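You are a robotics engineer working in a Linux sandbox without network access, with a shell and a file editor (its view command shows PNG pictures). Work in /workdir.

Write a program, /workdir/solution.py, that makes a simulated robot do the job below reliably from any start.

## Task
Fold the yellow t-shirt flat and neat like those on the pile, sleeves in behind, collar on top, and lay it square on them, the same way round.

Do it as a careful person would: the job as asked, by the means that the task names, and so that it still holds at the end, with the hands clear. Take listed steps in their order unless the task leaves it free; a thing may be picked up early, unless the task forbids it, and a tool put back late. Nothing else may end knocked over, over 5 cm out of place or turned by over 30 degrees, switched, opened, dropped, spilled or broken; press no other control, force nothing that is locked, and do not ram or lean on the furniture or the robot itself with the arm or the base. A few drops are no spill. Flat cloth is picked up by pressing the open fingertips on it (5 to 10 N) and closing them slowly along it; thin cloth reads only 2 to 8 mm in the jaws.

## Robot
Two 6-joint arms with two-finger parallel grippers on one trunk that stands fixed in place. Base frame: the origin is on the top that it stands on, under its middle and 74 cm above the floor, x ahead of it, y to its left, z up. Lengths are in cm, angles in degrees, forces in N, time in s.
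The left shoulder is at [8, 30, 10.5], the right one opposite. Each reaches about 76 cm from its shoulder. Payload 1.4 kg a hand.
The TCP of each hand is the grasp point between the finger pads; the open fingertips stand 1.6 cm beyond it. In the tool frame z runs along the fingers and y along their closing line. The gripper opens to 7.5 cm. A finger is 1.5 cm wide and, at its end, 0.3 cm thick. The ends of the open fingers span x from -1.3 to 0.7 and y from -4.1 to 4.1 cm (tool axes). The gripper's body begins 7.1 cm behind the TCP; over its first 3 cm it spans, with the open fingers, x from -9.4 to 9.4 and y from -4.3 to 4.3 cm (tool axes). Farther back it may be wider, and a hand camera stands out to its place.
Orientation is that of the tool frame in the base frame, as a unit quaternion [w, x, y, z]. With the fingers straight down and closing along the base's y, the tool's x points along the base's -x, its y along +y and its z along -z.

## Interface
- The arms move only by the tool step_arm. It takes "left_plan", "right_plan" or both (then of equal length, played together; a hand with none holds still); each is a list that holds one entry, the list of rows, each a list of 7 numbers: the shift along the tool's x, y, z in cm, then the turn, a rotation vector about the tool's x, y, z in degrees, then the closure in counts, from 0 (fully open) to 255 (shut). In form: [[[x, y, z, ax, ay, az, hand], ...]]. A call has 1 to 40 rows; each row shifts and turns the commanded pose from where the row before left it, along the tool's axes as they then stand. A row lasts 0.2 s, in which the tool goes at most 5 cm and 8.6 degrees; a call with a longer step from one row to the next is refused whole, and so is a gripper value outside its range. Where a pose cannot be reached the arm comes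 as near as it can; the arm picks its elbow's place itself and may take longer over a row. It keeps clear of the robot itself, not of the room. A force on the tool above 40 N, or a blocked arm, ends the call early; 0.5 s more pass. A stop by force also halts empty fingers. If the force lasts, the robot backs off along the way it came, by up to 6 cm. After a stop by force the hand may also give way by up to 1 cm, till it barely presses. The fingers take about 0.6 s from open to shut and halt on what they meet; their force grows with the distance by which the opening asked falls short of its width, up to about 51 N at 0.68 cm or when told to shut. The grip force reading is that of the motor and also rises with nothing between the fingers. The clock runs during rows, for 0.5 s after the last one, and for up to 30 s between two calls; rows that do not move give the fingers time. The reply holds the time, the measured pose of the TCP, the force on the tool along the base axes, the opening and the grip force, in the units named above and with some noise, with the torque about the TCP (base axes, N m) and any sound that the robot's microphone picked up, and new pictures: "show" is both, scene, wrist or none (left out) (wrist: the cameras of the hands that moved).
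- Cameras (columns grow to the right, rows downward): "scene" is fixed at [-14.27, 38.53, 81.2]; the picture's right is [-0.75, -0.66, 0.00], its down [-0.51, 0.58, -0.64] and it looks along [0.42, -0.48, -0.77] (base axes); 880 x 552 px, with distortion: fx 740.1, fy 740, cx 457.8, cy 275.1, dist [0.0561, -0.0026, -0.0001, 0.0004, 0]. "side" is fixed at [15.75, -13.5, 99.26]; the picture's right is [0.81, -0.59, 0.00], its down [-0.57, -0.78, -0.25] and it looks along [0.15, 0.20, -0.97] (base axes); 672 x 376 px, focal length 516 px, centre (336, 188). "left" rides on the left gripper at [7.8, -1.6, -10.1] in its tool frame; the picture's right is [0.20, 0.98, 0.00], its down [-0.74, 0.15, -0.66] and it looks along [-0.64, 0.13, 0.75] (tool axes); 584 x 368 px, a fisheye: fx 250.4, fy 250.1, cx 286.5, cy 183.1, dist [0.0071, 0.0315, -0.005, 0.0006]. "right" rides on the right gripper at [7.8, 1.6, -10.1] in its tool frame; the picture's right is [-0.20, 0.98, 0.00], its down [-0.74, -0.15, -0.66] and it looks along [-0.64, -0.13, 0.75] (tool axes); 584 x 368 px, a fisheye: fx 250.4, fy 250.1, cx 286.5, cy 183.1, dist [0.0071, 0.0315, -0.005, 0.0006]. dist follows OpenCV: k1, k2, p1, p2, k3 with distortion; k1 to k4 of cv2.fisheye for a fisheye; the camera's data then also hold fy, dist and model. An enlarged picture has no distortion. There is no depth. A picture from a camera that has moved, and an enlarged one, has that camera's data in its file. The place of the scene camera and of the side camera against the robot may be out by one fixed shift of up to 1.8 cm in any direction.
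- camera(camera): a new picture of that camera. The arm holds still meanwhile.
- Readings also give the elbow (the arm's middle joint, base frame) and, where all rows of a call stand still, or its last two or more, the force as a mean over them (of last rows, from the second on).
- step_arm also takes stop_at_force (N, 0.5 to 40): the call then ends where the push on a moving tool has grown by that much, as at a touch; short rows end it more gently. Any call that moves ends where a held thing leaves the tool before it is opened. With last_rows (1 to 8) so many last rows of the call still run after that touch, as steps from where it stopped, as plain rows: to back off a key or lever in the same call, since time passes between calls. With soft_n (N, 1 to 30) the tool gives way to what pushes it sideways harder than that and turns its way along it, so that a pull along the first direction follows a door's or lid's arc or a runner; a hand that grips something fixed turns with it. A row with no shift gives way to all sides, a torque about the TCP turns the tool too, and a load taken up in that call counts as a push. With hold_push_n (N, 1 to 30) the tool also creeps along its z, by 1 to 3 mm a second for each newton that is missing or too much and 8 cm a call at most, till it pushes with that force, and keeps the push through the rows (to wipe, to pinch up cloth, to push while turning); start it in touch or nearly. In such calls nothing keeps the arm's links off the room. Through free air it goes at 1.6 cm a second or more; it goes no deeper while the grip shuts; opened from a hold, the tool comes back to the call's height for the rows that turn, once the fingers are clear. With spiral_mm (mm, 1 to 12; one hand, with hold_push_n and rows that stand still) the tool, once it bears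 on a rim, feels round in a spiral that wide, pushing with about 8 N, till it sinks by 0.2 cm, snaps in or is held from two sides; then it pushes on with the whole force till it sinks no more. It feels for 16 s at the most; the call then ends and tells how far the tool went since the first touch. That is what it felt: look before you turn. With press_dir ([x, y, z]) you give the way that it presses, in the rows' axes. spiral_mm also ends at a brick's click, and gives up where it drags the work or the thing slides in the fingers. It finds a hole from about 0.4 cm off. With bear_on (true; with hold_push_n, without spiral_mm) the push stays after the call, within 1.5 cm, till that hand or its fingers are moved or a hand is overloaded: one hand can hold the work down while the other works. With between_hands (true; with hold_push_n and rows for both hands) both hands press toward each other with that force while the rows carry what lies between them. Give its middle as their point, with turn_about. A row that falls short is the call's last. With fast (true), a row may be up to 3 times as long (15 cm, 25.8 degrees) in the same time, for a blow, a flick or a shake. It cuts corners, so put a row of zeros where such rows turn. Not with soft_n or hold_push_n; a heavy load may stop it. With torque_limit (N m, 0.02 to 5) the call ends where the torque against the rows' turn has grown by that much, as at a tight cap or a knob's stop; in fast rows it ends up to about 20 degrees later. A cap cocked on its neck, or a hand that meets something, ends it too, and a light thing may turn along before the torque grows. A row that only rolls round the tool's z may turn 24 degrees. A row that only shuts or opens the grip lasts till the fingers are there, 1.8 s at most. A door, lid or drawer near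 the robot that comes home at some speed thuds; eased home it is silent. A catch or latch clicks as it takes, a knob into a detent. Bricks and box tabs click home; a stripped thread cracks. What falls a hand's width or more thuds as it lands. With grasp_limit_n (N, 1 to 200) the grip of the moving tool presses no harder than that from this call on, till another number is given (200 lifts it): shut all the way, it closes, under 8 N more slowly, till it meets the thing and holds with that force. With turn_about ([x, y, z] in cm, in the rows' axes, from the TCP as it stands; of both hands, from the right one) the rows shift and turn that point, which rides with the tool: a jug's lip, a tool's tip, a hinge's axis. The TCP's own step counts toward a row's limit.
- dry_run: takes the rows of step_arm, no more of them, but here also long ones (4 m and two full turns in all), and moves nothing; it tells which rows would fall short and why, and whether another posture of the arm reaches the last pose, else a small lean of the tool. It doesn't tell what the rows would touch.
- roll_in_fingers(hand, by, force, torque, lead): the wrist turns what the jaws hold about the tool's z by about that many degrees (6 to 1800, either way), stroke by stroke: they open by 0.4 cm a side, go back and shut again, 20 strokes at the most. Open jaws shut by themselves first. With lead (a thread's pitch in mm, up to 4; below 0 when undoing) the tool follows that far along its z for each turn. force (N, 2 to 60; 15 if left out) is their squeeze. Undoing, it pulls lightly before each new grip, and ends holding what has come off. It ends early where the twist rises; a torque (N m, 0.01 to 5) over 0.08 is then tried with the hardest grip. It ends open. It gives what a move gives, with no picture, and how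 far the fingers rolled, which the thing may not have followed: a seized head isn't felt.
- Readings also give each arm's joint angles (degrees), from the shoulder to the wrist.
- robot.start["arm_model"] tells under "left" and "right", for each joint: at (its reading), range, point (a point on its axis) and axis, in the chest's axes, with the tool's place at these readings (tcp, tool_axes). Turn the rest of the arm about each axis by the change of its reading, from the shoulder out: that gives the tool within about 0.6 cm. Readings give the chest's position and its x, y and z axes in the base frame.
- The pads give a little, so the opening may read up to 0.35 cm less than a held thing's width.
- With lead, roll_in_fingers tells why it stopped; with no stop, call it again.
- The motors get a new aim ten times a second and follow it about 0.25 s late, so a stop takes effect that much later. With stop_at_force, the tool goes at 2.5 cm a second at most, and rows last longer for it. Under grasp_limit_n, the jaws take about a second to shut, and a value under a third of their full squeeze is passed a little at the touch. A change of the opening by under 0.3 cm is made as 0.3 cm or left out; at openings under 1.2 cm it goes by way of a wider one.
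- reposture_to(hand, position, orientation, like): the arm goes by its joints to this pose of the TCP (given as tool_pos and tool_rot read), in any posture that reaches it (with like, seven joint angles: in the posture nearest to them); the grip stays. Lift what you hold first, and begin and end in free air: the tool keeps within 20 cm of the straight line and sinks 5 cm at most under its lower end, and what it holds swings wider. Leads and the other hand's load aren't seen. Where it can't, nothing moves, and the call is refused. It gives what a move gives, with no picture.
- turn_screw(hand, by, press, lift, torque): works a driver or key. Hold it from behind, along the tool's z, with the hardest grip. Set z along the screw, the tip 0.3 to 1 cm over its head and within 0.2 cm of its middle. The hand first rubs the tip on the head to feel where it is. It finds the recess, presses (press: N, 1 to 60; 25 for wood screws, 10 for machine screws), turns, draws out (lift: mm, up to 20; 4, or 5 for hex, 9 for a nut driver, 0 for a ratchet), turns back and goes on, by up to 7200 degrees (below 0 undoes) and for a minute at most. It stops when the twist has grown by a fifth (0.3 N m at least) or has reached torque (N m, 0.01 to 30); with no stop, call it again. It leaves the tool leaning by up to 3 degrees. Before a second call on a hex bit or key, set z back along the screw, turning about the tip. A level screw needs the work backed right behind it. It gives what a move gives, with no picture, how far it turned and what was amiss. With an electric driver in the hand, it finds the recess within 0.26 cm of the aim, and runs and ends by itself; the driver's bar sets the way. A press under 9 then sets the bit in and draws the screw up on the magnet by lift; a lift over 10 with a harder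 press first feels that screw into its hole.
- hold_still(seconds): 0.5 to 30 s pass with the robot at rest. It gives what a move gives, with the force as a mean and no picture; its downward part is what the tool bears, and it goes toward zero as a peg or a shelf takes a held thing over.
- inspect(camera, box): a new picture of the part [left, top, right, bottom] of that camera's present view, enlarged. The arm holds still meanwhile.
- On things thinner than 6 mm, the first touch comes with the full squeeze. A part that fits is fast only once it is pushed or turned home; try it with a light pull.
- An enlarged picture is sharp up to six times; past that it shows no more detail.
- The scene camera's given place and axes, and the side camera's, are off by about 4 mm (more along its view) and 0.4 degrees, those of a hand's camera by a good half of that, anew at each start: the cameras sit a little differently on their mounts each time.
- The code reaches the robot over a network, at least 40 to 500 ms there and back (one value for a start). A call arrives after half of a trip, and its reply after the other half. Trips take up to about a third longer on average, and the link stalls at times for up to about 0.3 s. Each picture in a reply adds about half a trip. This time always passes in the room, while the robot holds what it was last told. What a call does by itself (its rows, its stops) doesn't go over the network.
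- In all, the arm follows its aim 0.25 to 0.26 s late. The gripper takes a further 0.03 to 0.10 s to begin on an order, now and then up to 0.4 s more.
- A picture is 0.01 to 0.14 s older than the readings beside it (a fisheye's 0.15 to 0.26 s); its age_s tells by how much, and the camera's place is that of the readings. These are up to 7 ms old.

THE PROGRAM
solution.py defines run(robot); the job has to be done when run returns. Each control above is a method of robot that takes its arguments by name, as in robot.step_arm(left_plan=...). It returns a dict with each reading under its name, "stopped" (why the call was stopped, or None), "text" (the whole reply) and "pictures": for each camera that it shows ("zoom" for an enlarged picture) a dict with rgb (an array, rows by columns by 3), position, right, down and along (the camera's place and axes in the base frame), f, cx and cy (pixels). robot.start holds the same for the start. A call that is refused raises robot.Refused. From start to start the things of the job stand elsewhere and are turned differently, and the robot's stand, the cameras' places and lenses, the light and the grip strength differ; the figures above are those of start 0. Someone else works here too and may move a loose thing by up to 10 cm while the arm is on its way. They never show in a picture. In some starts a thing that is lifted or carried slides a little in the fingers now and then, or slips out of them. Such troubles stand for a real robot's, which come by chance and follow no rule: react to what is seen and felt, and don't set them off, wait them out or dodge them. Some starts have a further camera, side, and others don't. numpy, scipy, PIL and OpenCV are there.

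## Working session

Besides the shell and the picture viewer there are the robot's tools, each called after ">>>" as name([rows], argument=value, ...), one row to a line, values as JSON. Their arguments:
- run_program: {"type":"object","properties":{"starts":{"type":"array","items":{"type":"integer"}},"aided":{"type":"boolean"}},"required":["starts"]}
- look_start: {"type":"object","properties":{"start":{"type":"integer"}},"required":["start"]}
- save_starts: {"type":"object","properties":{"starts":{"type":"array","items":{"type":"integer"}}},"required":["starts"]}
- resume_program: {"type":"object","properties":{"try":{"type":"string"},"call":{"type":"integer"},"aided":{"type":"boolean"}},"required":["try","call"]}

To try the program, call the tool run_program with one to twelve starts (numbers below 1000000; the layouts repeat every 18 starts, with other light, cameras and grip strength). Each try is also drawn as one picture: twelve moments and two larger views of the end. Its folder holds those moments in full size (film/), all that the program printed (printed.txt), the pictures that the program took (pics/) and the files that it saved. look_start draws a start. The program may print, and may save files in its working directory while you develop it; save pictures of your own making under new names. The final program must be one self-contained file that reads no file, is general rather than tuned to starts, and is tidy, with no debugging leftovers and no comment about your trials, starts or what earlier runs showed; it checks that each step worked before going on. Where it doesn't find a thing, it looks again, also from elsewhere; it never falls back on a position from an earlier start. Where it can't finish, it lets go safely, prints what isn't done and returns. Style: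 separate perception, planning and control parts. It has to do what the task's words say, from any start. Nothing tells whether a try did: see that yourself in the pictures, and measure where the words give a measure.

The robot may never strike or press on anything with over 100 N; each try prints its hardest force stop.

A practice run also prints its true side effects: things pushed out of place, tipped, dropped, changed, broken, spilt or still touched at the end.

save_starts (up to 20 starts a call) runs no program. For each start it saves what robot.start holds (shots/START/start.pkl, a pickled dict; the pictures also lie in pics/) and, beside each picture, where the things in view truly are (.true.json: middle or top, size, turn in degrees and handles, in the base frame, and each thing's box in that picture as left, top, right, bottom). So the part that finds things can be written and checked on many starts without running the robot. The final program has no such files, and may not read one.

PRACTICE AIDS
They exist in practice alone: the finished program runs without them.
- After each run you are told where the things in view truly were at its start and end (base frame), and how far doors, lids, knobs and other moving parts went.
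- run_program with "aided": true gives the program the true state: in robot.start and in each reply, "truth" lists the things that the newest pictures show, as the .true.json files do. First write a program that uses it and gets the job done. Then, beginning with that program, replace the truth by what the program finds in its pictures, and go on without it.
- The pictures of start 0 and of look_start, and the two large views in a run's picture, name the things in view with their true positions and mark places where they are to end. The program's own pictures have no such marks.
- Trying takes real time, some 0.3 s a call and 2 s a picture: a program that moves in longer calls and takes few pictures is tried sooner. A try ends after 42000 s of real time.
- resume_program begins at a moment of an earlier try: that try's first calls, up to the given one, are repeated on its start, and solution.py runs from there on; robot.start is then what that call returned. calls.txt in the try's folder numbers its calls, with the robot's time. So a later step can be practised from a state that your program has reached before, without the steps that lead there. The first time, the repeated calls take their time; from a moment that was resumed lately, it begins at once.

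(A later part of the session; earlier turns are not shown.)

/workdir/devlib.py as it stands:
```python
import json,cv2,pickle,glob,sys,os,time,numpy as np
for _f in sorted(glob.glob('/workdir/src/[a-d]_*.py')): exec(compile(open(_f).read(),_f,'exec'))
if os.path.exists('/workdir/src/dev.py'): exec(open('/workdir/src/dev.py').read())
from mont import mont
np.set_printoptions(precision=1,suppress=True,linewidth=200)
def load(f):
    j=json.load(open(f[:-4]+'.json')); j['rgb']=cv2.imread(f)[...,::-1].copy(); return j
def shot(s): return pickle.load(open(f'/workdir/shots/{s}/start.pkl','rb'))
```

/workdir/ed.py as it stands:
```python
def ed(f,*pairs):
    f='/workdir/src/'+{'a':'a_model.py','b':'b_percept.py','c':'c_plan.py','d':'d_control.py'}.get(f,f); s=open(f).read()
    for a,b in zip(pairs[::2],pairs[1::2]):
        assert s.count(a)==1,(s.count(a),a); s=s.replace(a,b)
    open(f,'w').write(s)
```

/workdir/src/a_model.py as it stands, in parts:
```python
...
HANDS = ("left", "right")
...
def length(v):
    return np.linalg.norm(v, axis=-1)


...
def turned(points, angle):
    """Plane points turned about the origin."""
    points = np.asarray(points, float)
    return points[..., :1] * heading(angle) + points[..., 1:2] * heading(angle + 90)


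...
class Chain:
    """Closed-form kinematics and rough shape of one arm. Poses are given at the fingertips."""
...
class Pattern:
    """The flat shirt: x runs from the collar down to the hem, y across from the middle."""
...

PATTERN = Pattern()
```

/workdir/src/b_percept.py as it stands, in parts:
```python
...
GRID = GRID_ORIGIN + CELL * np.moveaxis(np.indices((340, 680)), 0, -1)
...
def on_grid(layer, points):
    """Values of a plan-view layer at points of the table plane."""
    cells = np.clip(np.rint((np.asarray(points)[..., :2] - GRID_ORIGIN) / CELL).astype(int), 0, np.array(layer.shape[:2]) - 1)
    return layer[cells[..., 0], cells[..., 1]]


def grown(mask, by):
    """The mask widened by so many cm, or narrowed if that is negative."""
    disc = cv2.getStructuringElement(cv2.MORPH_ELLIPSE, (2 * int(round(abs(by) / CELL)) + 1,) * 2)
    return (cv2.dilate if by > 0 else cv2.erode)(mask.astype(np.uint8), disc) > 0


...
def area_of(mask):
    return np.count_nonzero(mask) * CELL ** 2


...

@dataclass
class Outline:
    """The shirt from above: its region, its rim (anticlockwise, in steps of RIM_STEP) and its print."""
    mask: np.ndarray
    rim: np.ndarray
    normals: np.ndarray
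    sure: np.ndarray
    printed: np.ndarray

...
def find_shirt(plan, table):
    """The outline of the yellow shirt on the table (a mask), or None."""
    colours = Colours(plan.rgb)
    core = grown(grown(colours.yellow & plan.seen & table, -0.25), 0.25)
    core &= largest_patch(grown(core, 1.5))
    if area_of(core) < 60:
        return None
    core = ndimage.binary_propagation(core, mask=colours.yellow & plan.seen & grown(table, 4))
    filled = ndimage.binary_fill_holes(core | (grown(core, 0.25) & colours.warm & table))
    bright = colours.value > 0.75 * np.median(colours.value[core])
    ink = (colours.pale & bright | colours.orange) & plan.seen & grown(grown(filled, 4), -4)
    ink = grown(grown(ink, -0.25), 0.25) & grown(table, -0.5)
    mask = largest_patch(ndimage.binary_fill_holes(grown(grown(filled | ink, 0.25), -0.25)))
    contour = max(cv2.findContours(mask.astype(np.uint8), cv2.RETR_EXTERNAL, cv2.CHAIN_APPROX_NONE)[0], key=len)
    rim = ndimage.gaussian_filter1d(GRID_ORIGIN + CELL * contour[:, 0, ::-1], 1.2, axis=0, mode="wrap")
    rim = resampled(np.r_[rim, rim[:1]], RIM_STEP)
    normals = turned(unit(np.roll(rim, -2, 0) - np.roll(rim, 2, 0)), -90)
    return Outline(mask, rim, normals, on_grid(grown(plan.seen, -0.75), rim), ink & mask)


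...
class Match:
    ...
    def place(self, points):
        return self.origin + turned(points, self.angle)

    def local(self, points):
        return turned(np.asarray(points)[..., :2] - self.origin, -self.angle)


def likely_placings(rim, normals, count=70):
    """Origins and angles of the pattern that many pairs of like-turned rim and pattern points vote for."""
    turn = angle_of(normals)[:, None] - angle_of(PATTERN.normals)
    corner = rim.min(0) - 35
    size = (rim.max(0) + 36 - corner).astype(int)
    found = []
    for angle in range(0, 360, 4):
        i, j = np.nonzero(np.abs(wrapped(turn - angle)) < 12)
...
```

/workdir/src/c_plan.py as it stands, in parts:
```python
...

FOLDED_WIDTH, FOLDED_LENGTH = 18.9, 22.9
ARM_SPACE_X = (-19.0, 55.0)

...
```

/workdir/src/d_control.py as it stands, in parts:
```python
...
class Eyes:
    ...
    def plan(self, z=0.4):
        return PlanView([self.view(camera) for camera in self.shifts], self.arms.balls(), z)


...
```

View /workdir/tmp/a.jpg

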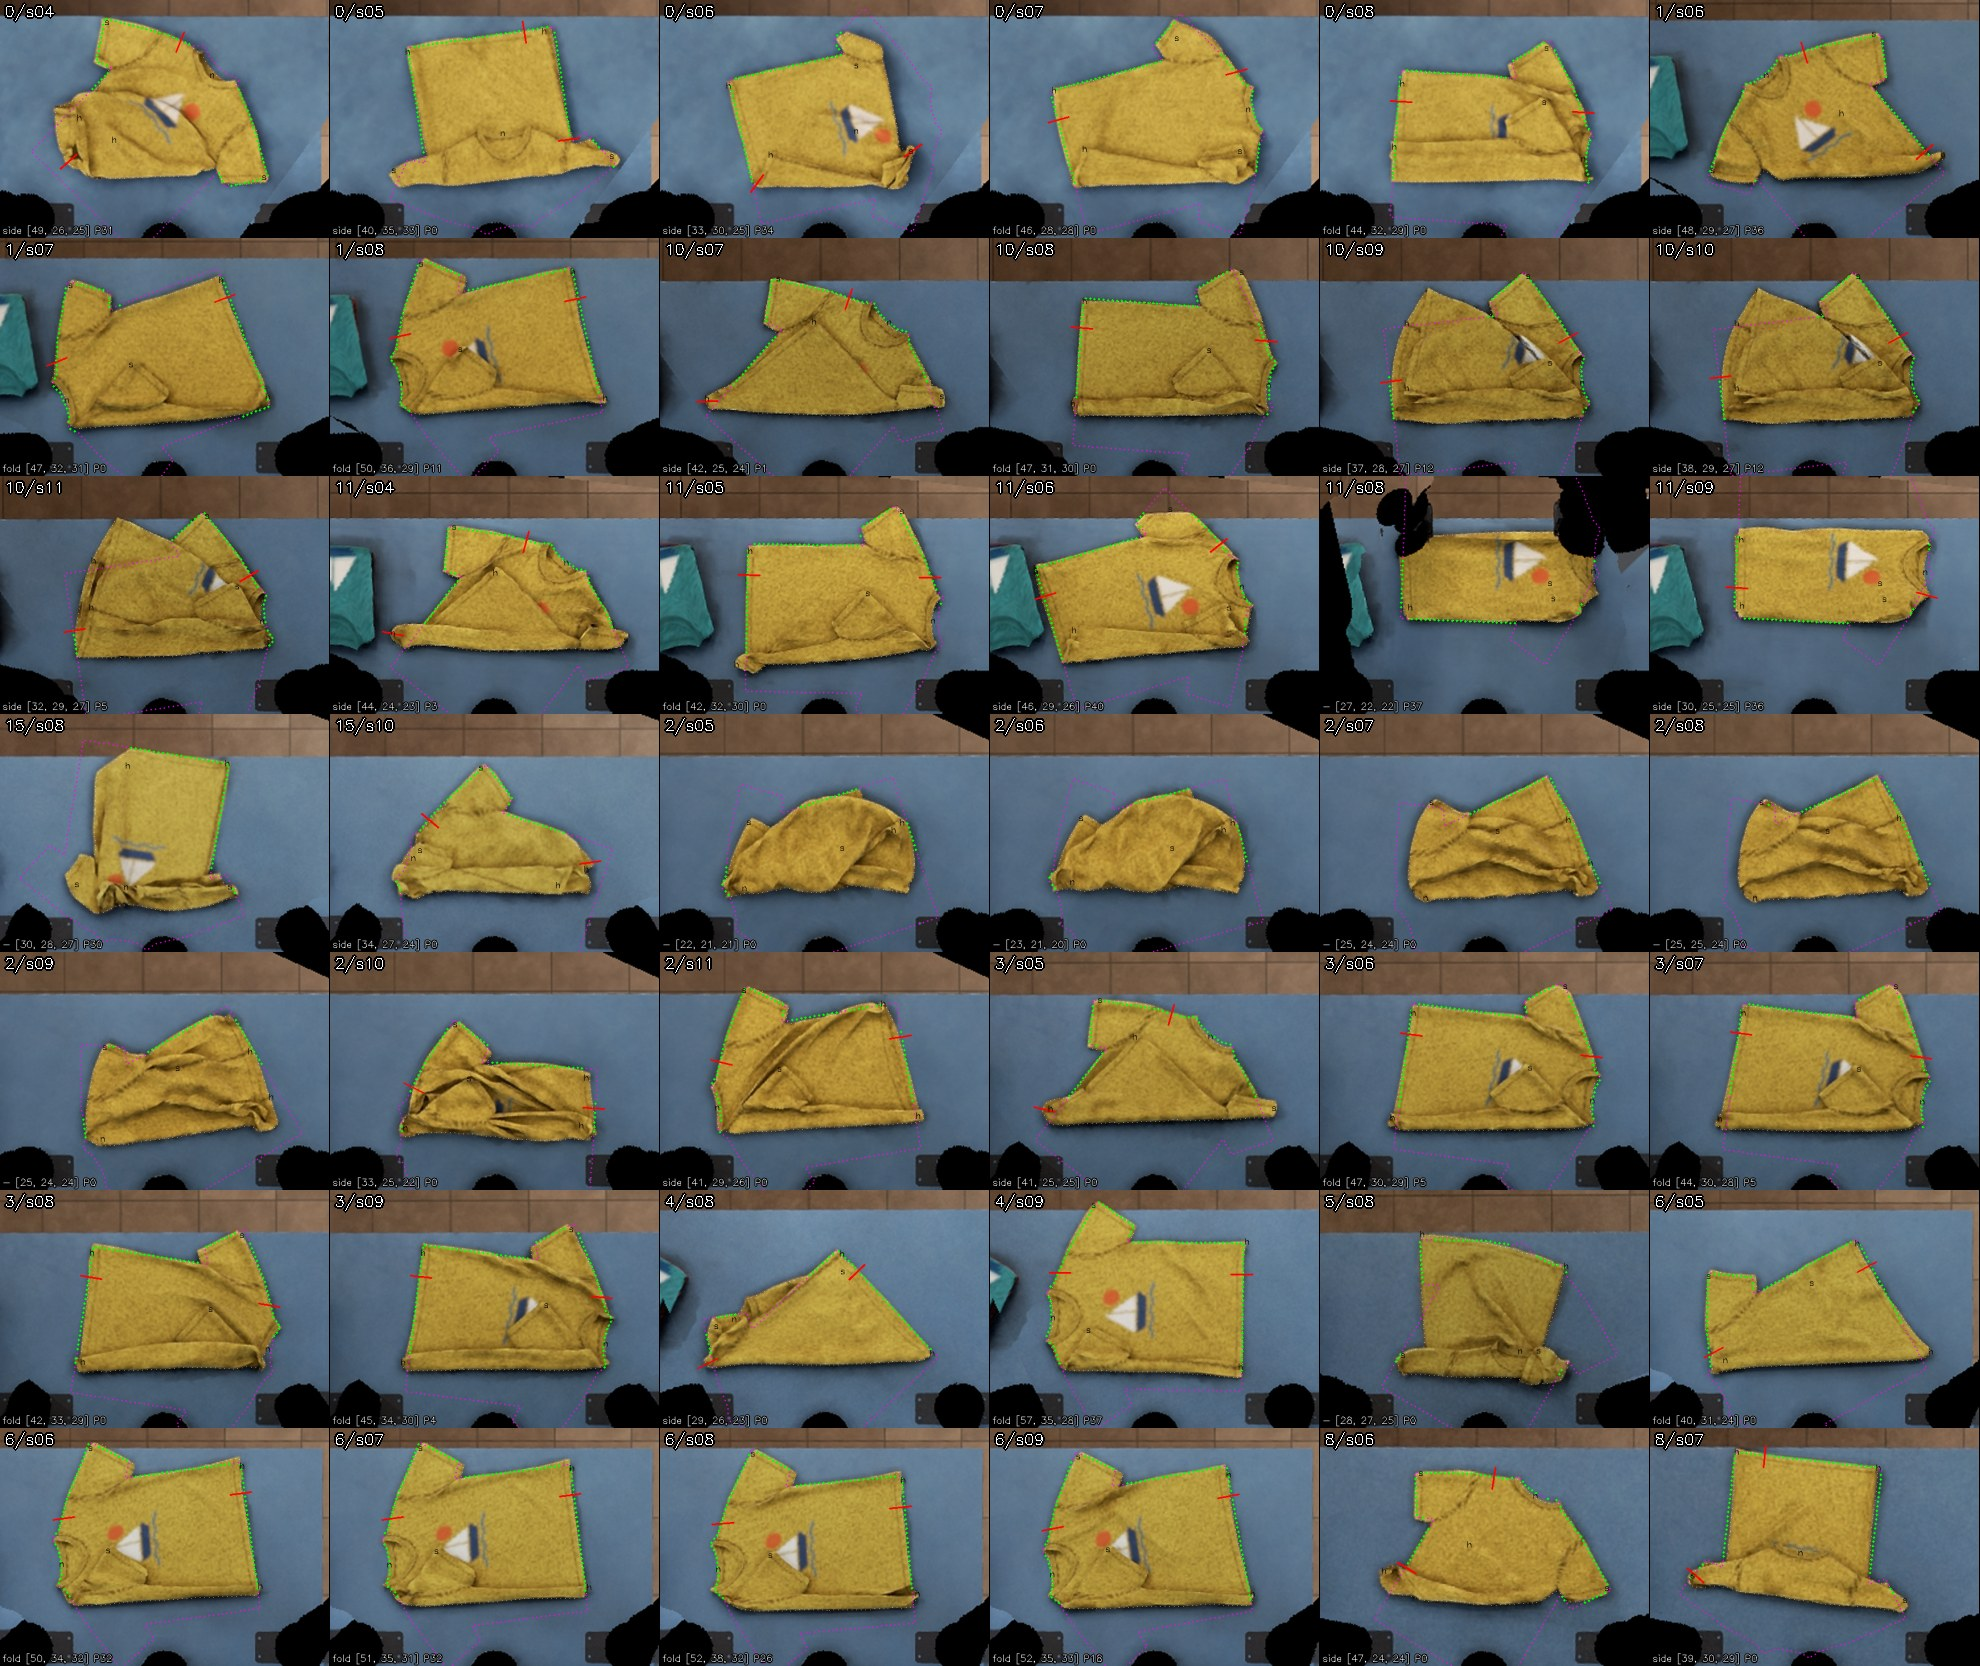

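```bash
cd /workdir && for d in runs/008_start*; do grep -v truth $d/log.txt | awk -v d=${d##*start} '/^==/{h=$0;n=0} /^t=/{n++} (h~/side|fold/)&&/aim/&&n<=2{match($0,/w [0-9.]+/); w=w" "$1" "substr($0,RSTART+2,RLENGTH-2); if(n==2&&$1=="right"){gsub(/array|\(|\)/,"",h); print d, substr(h,4,130), w; w=""}} /^TROUBLE/{w=""}'; done
```

```text
0 s05 side [41, 30, 30] A1108 P0 t88 [[ 22.2, -18.1], -160, 4.7, [47.1, -6. ], -172, 4.7]  left 0.26 right 0.46 left 0.26 right 0.45
0 s06 side [35, 32, 27] A985 P34 t111 [[ 43.5, -12.2], 122, 4.7, [29.1, 19.1], -77, 4.7]  left 0.32 right 0.34 left 0.34 right 0.34
0 s07 fold [38, 32, 29] A1164 P0 t133 [[ 37.5, -18.5], 104, 4.7, [27.4, 21. ], -76, 4.7]  left 0.34 right 0.3 left 0.34 right 0.3
1 s06 side [51, 29, 26] A1044 P36 t94 [[42.3,  3.4], -167, 4.7, [ 20.9, -24.3], 130, 4.7]  left 0.32 right 0.22 left 0.32 right 0.22
1 s07 side [40, 30, 27] A1202 P0 t114 [[26.2, 24.3], -100, 4.7, [ 45. , -11.9], -163, 4.7]  left 0.24 right 0.24 left 0.24 right 0.24
10 s07 side [46, 27, 24] A960 P1 t85 [[40.6, -6.2], 166, 4.7, [18.3, 25.8], -87, 4.7]  left 0.25 right 0.23 left 0.25 right 0.23
10 s08 side [43, 32, 28] A1105 P0 t105 [[ 33.6, -24.6], 114, 4.7, [33.1, 16.4], -93, 4.7]  left 0.2 right 0.25 left 0.2 right 0.25
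10 s09 side [39, 28, 28] A1071 P12 t122 [[ 15.1, -21.5], 68, 4.7, [14.7, 19.6], -44, 4.7]  left 4.45 right 4.47
10 s10 side [38, 29, 28] A1069 P12 t129 [[ 16.2, -21.4], 68, 5.7, [15.3, 19.3], -47, 5.7]  left 0.2 right 0.3 left 0.2 right 0.3
11 s04 side [46, 23, 23] A882 P3 t61 [[39.6, -7.9], 169, 4.7, [19.5, 22.3], -101, 4.7]  left 0.23 right 0.23 left 0.23 right 0.23
11 s05 side [40, 29, 28] A1120 P0 t84 [[ 37.9, -21.8], 119, 4.7, [31.2, 17.1], -89, 4.7]  left 0.23 right 0.17 left 0.23 right 0.17
11 s06 fold [46, 31, 29] A1139 P40 t99 [[ 37.9, -14.3], 195, 4.0, [27.8, 23.6], 195, 4.0]  left 0.35 right 0.29 left 0.32 right 0.29
15 s09 side [30, 26, 22] A696 P15 t130 [[16.8, 22.1], -34, 4.7, [ 28.9, -13. ], 145, 4.7]  left 0.36 right 0.24 left 0.33 right 0.24
2 s04 side [33, 24, 23] A655 P0 t45 [[40. , 12.9], -153, 4.7, [ 22.4, -18.5], 2, 4.7]  left 0.42 right 0.32 left 0.38 right 0.21
2 s10 side [33, 22, 21] A723 P0 t132 [[24.4, 17.9], -121, 4.7, [ 28.3, -19.2], 176, 4.7]  left 0.17 right 0.28 left 0.17 right 0.28
3 s05 side [43, 24, 23] A873 P0 t67 [[40.2, -4.6], 169, 4.7, [19.6, 24.2], -104, 4.7]  left 0.3 right 0.28 left 0.29 right 0.28
3 s06 side [40, 30, 29] A1137 P5 t89 [[ 17.1, -23.5], 63, 4.7, [17.3, 20. ], -97, 4.7]  left 4.5 right 4.46
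3 s07 side [42, 30, 28] A1146 P5 t106 [[ 29.9, -23.5], 110, 5.7, [41.6, 15.1], 173, 5.7]  left 0.4 right 0.22 left 0.4 right 0.22
3 s08 side [38, 26, 25] A1058 P0 t127 [[ 27.8, -22.9], 108, 4.7, [41.6, 15.3], -144, 4.7]  left 0.21 right 0.29 left 0.19 right 0.29
6 s05 side [37, 26, 25] A921 P0 t64 [[21.7, 23.5], -90, 4.7, [42.2, -8.7], 161, 4.7]  left 0.27 right 0.24 left 0.27 right 0.24
6 s06 side [48, 31, 27] A1234 P32 t83 [[16. , 20.5], -56, 4.7, [ 18.1, -20.3], 53, 4.7]  left 4.53 right 4.5
6 s07 side [48, 31, 28] A1238 P32 t95 [[16.7, 20.1], -30, 5.7, [ 18.1, -19.2], 52, 5.7]  left 0.42 right 0.18 left 0.39 right 0.18
6 s08 side [45, 30, 30] A1223 P26 t120 [[17. , 22.9], -58, 4.7, [ 15.3, -19. ], 41, 4.7]  left 0.24 right 0.27 left 0.24 right 0.27
8 s07 side [32, 28, 26] A1050 P0 t110 [[21.8, 26.4], -130, 4.7, [48., 11.], 173, 4.7]  left 0.17 right 0.29 left 0.17 right 0.29
9 s04 side [50, 26, 25] A863 P34 t64 [[41.1,  3.6], -175, 4.7, [ 14.2, -21.7], 63, 4.7]  left 0.24 right 0.31 left 0.24 right 0.31
9 s05 side [36, 31, 28] A1163 P0 t86 [[29.9, 24.4], -108, 4.7, [ 31.2, -17.8], 100, 4.7]  left 0.26 right 0.19 left 0.26 right 0.17
```

```bash
cd /workdir && python - <<'E'
from ed import ed
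ed('b','''    return Outline(mask, rim, normals, on_grid(grown(plan.seen, -0.75), rim), ink & mask)''',
'''    printed = (ink | colours.blue) & grown(mask, -1.0)
    return Outline(mask, rim, normals, on_grid(grown(plan.seen, -0.75), rim), printed)''',
'''@dataclass
class Match:
    """A placing of the flat pattern on an outline; fit tells for each pattern point how well it lies on the rim."""
    origin: np.ndarray
    angle: float
    fit: np.ndarray
    score: float
''','''@dataclass
class Frame:
    """A shirt's own axes on the table: from the middle of its collar end, x runs down its length."""
    origin: np.ndarray
    angle: float
''',
'''        return turned(np.asarray(points)[..., :2] - self.origin, -self.angle)

''','''        return turned(np.asarray(points)[..., :2] - self.origin, -self.angle)


@dataclass
class Match(Frame):
    """A placing of the flat pattern on an outline; fit tells for each pattern point how well it lies on the rim."""
    fit: np.ndarray
    score: float

''')
open('src/b_percept.py','a').write('''

def local_shift(outline, frame, part, reach):
    """How far a part of the pattern (a mask of its points) has to be shifted, in the frame's axes, to lie on the rim."""
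    axis = np.arange(-reach, reach + 0.01, 0.2)
    shifts = np.stack(np.meshgrid(axis, axis), -1).reshape(-1, 2)
    tree = cKDTree(np.c_[frame.local(outline.rim), turned(outline.normals, -frame.angle)])
    gaps = tree.query(np.c_[PATTERN.points, PATTERN.normals][part] + np.c_[shifts, 0 * shifts][:, None])[0]
    return shifts[np.argmin(np.minimum(gaps, 1.2).mean(1) + 0.01 * length(shifts))]


@dataclass
class Slab(Frame):
    """A folded shirt as a rectangle, with what spoils that shape."""
    length: float = FOLDED_LENGTH
    width: float = FOLDED_WIDTH
    taper: float = 0.0
    skew: float = 0.0
    overhang: float = 0.0
    fill: float = 1.0
    collar: float = 0.0

    def outside(self, points):
        """How far points lie outside the rectangle; negative inside it."""
        size = np.array([self.length, self.width])
        return (abs(self.local(points) - [self.length / 2, 0]) - size / 2).max(-1)


def median_line(x, y):
    """Slope and offset of a line through points, unmoved by a few strays."""
    i, j = np.nonzero(x[:, None] - x > 3)
    slope = np.median((y[i] - y[j]) / (x[i] - x[j])) if len(i) else 0.0
    return slope, np.median(y - slope * x)


def fit_slab(outline, angle):
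    """The rectangle of a folded shirt whose length runs from the collar roughly in this direction."""
    frame = Frame(GRID[outline.mask].mean(0), angle)
    for _ in range(3):
        (x, y), facing = frame.local(outline.rim).T, turned(outline.normals, -frame.angle)
        sides = [(side * facing[:, 1] > 0.8) & (side * y > 0) for side in (1, -1)]
        (left_slope, left), (right_slope, right) = (median_line(x[side], y[side]) for side in sides)
        frame = Frame(frame.place([0, (left + right) / 2]), frame.angle + np.degrees((left_slope + right_slope) / 2))
    end = (facing[:, 0] > 0.8) & (x > 0)
    skew, far = median_line(y[end], x[end])
    near = np.sort(x)[2]
    slab = Slab(frame.place([near, 0]), frame.angle, far - near, left - right)
    slab.taper, slab.skew = (left_slope - right_slope) * slab.length, skew * slab.width
    slab.overhang = slab.outside(outline.rim).max()
    slab.fill = outline.mask[slab.outside(GRID) < 0].mean()
    slab.collar = local_shift(outline, slab, length(PATTERN.points) < 7.5, 4.6)[1]
    return slab
''')
ed('c','FOLDED_WIDTH, FOLDED_LENGTH = 18.9, 22.9\n','')
ed('a','PATTERN = Pattern()','PATTERN = Pattern()\nFOLDED_WIDTH, FOLDED_LENGTH, PILE_HEIGHT = 18.9, 22.9, 4.2')
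E
cat > tmp/t.py <<'E'
exec(open('devlib.py').read())
class P: pass
z=np.load('runs/008_start11/s09.npz'); p=P(); p.rgb=z['rgb']; p.seen=z['seen']
o=find_shirt(p,GRID[...,0]<45); t=time.time(); print(fit_slab(o,80),time.time()-t, area_of(o.printed))
st=shot(9); ch={h:Chain(h,st['arm_model'][h],np.array(st['chest position'])) for h in HANDS}; print(ch['right'].range, ch['right'].zero, ch['right'].links)
E
python tmp/t.py
```

```text
Slab(origin=array([ 31.9, -25.1]), angle=np.float64(88.767372712049), length=np.float64(42.38197102049905), width=np.float64(20.174057871471277), taper=np.float64(-0.5000655607259225), skew=np.float64(-0.5778606372692272), overhang=np.float64(0.37836899338242347), fill=np.float64(0.9632987278841936), collar=np.float64(-1.3999999999999968)) 0.02913379669189453 43.6875
[[-148.  173.]
 [ -88.  118.]
 [   2.  175.]
 [ -88.   88.]
 [   2.  178.]
 [-118.  118.]] [ -0.    0.   13.8 -13.8  90.    0. ] [26.4 25.2  7.4]
```

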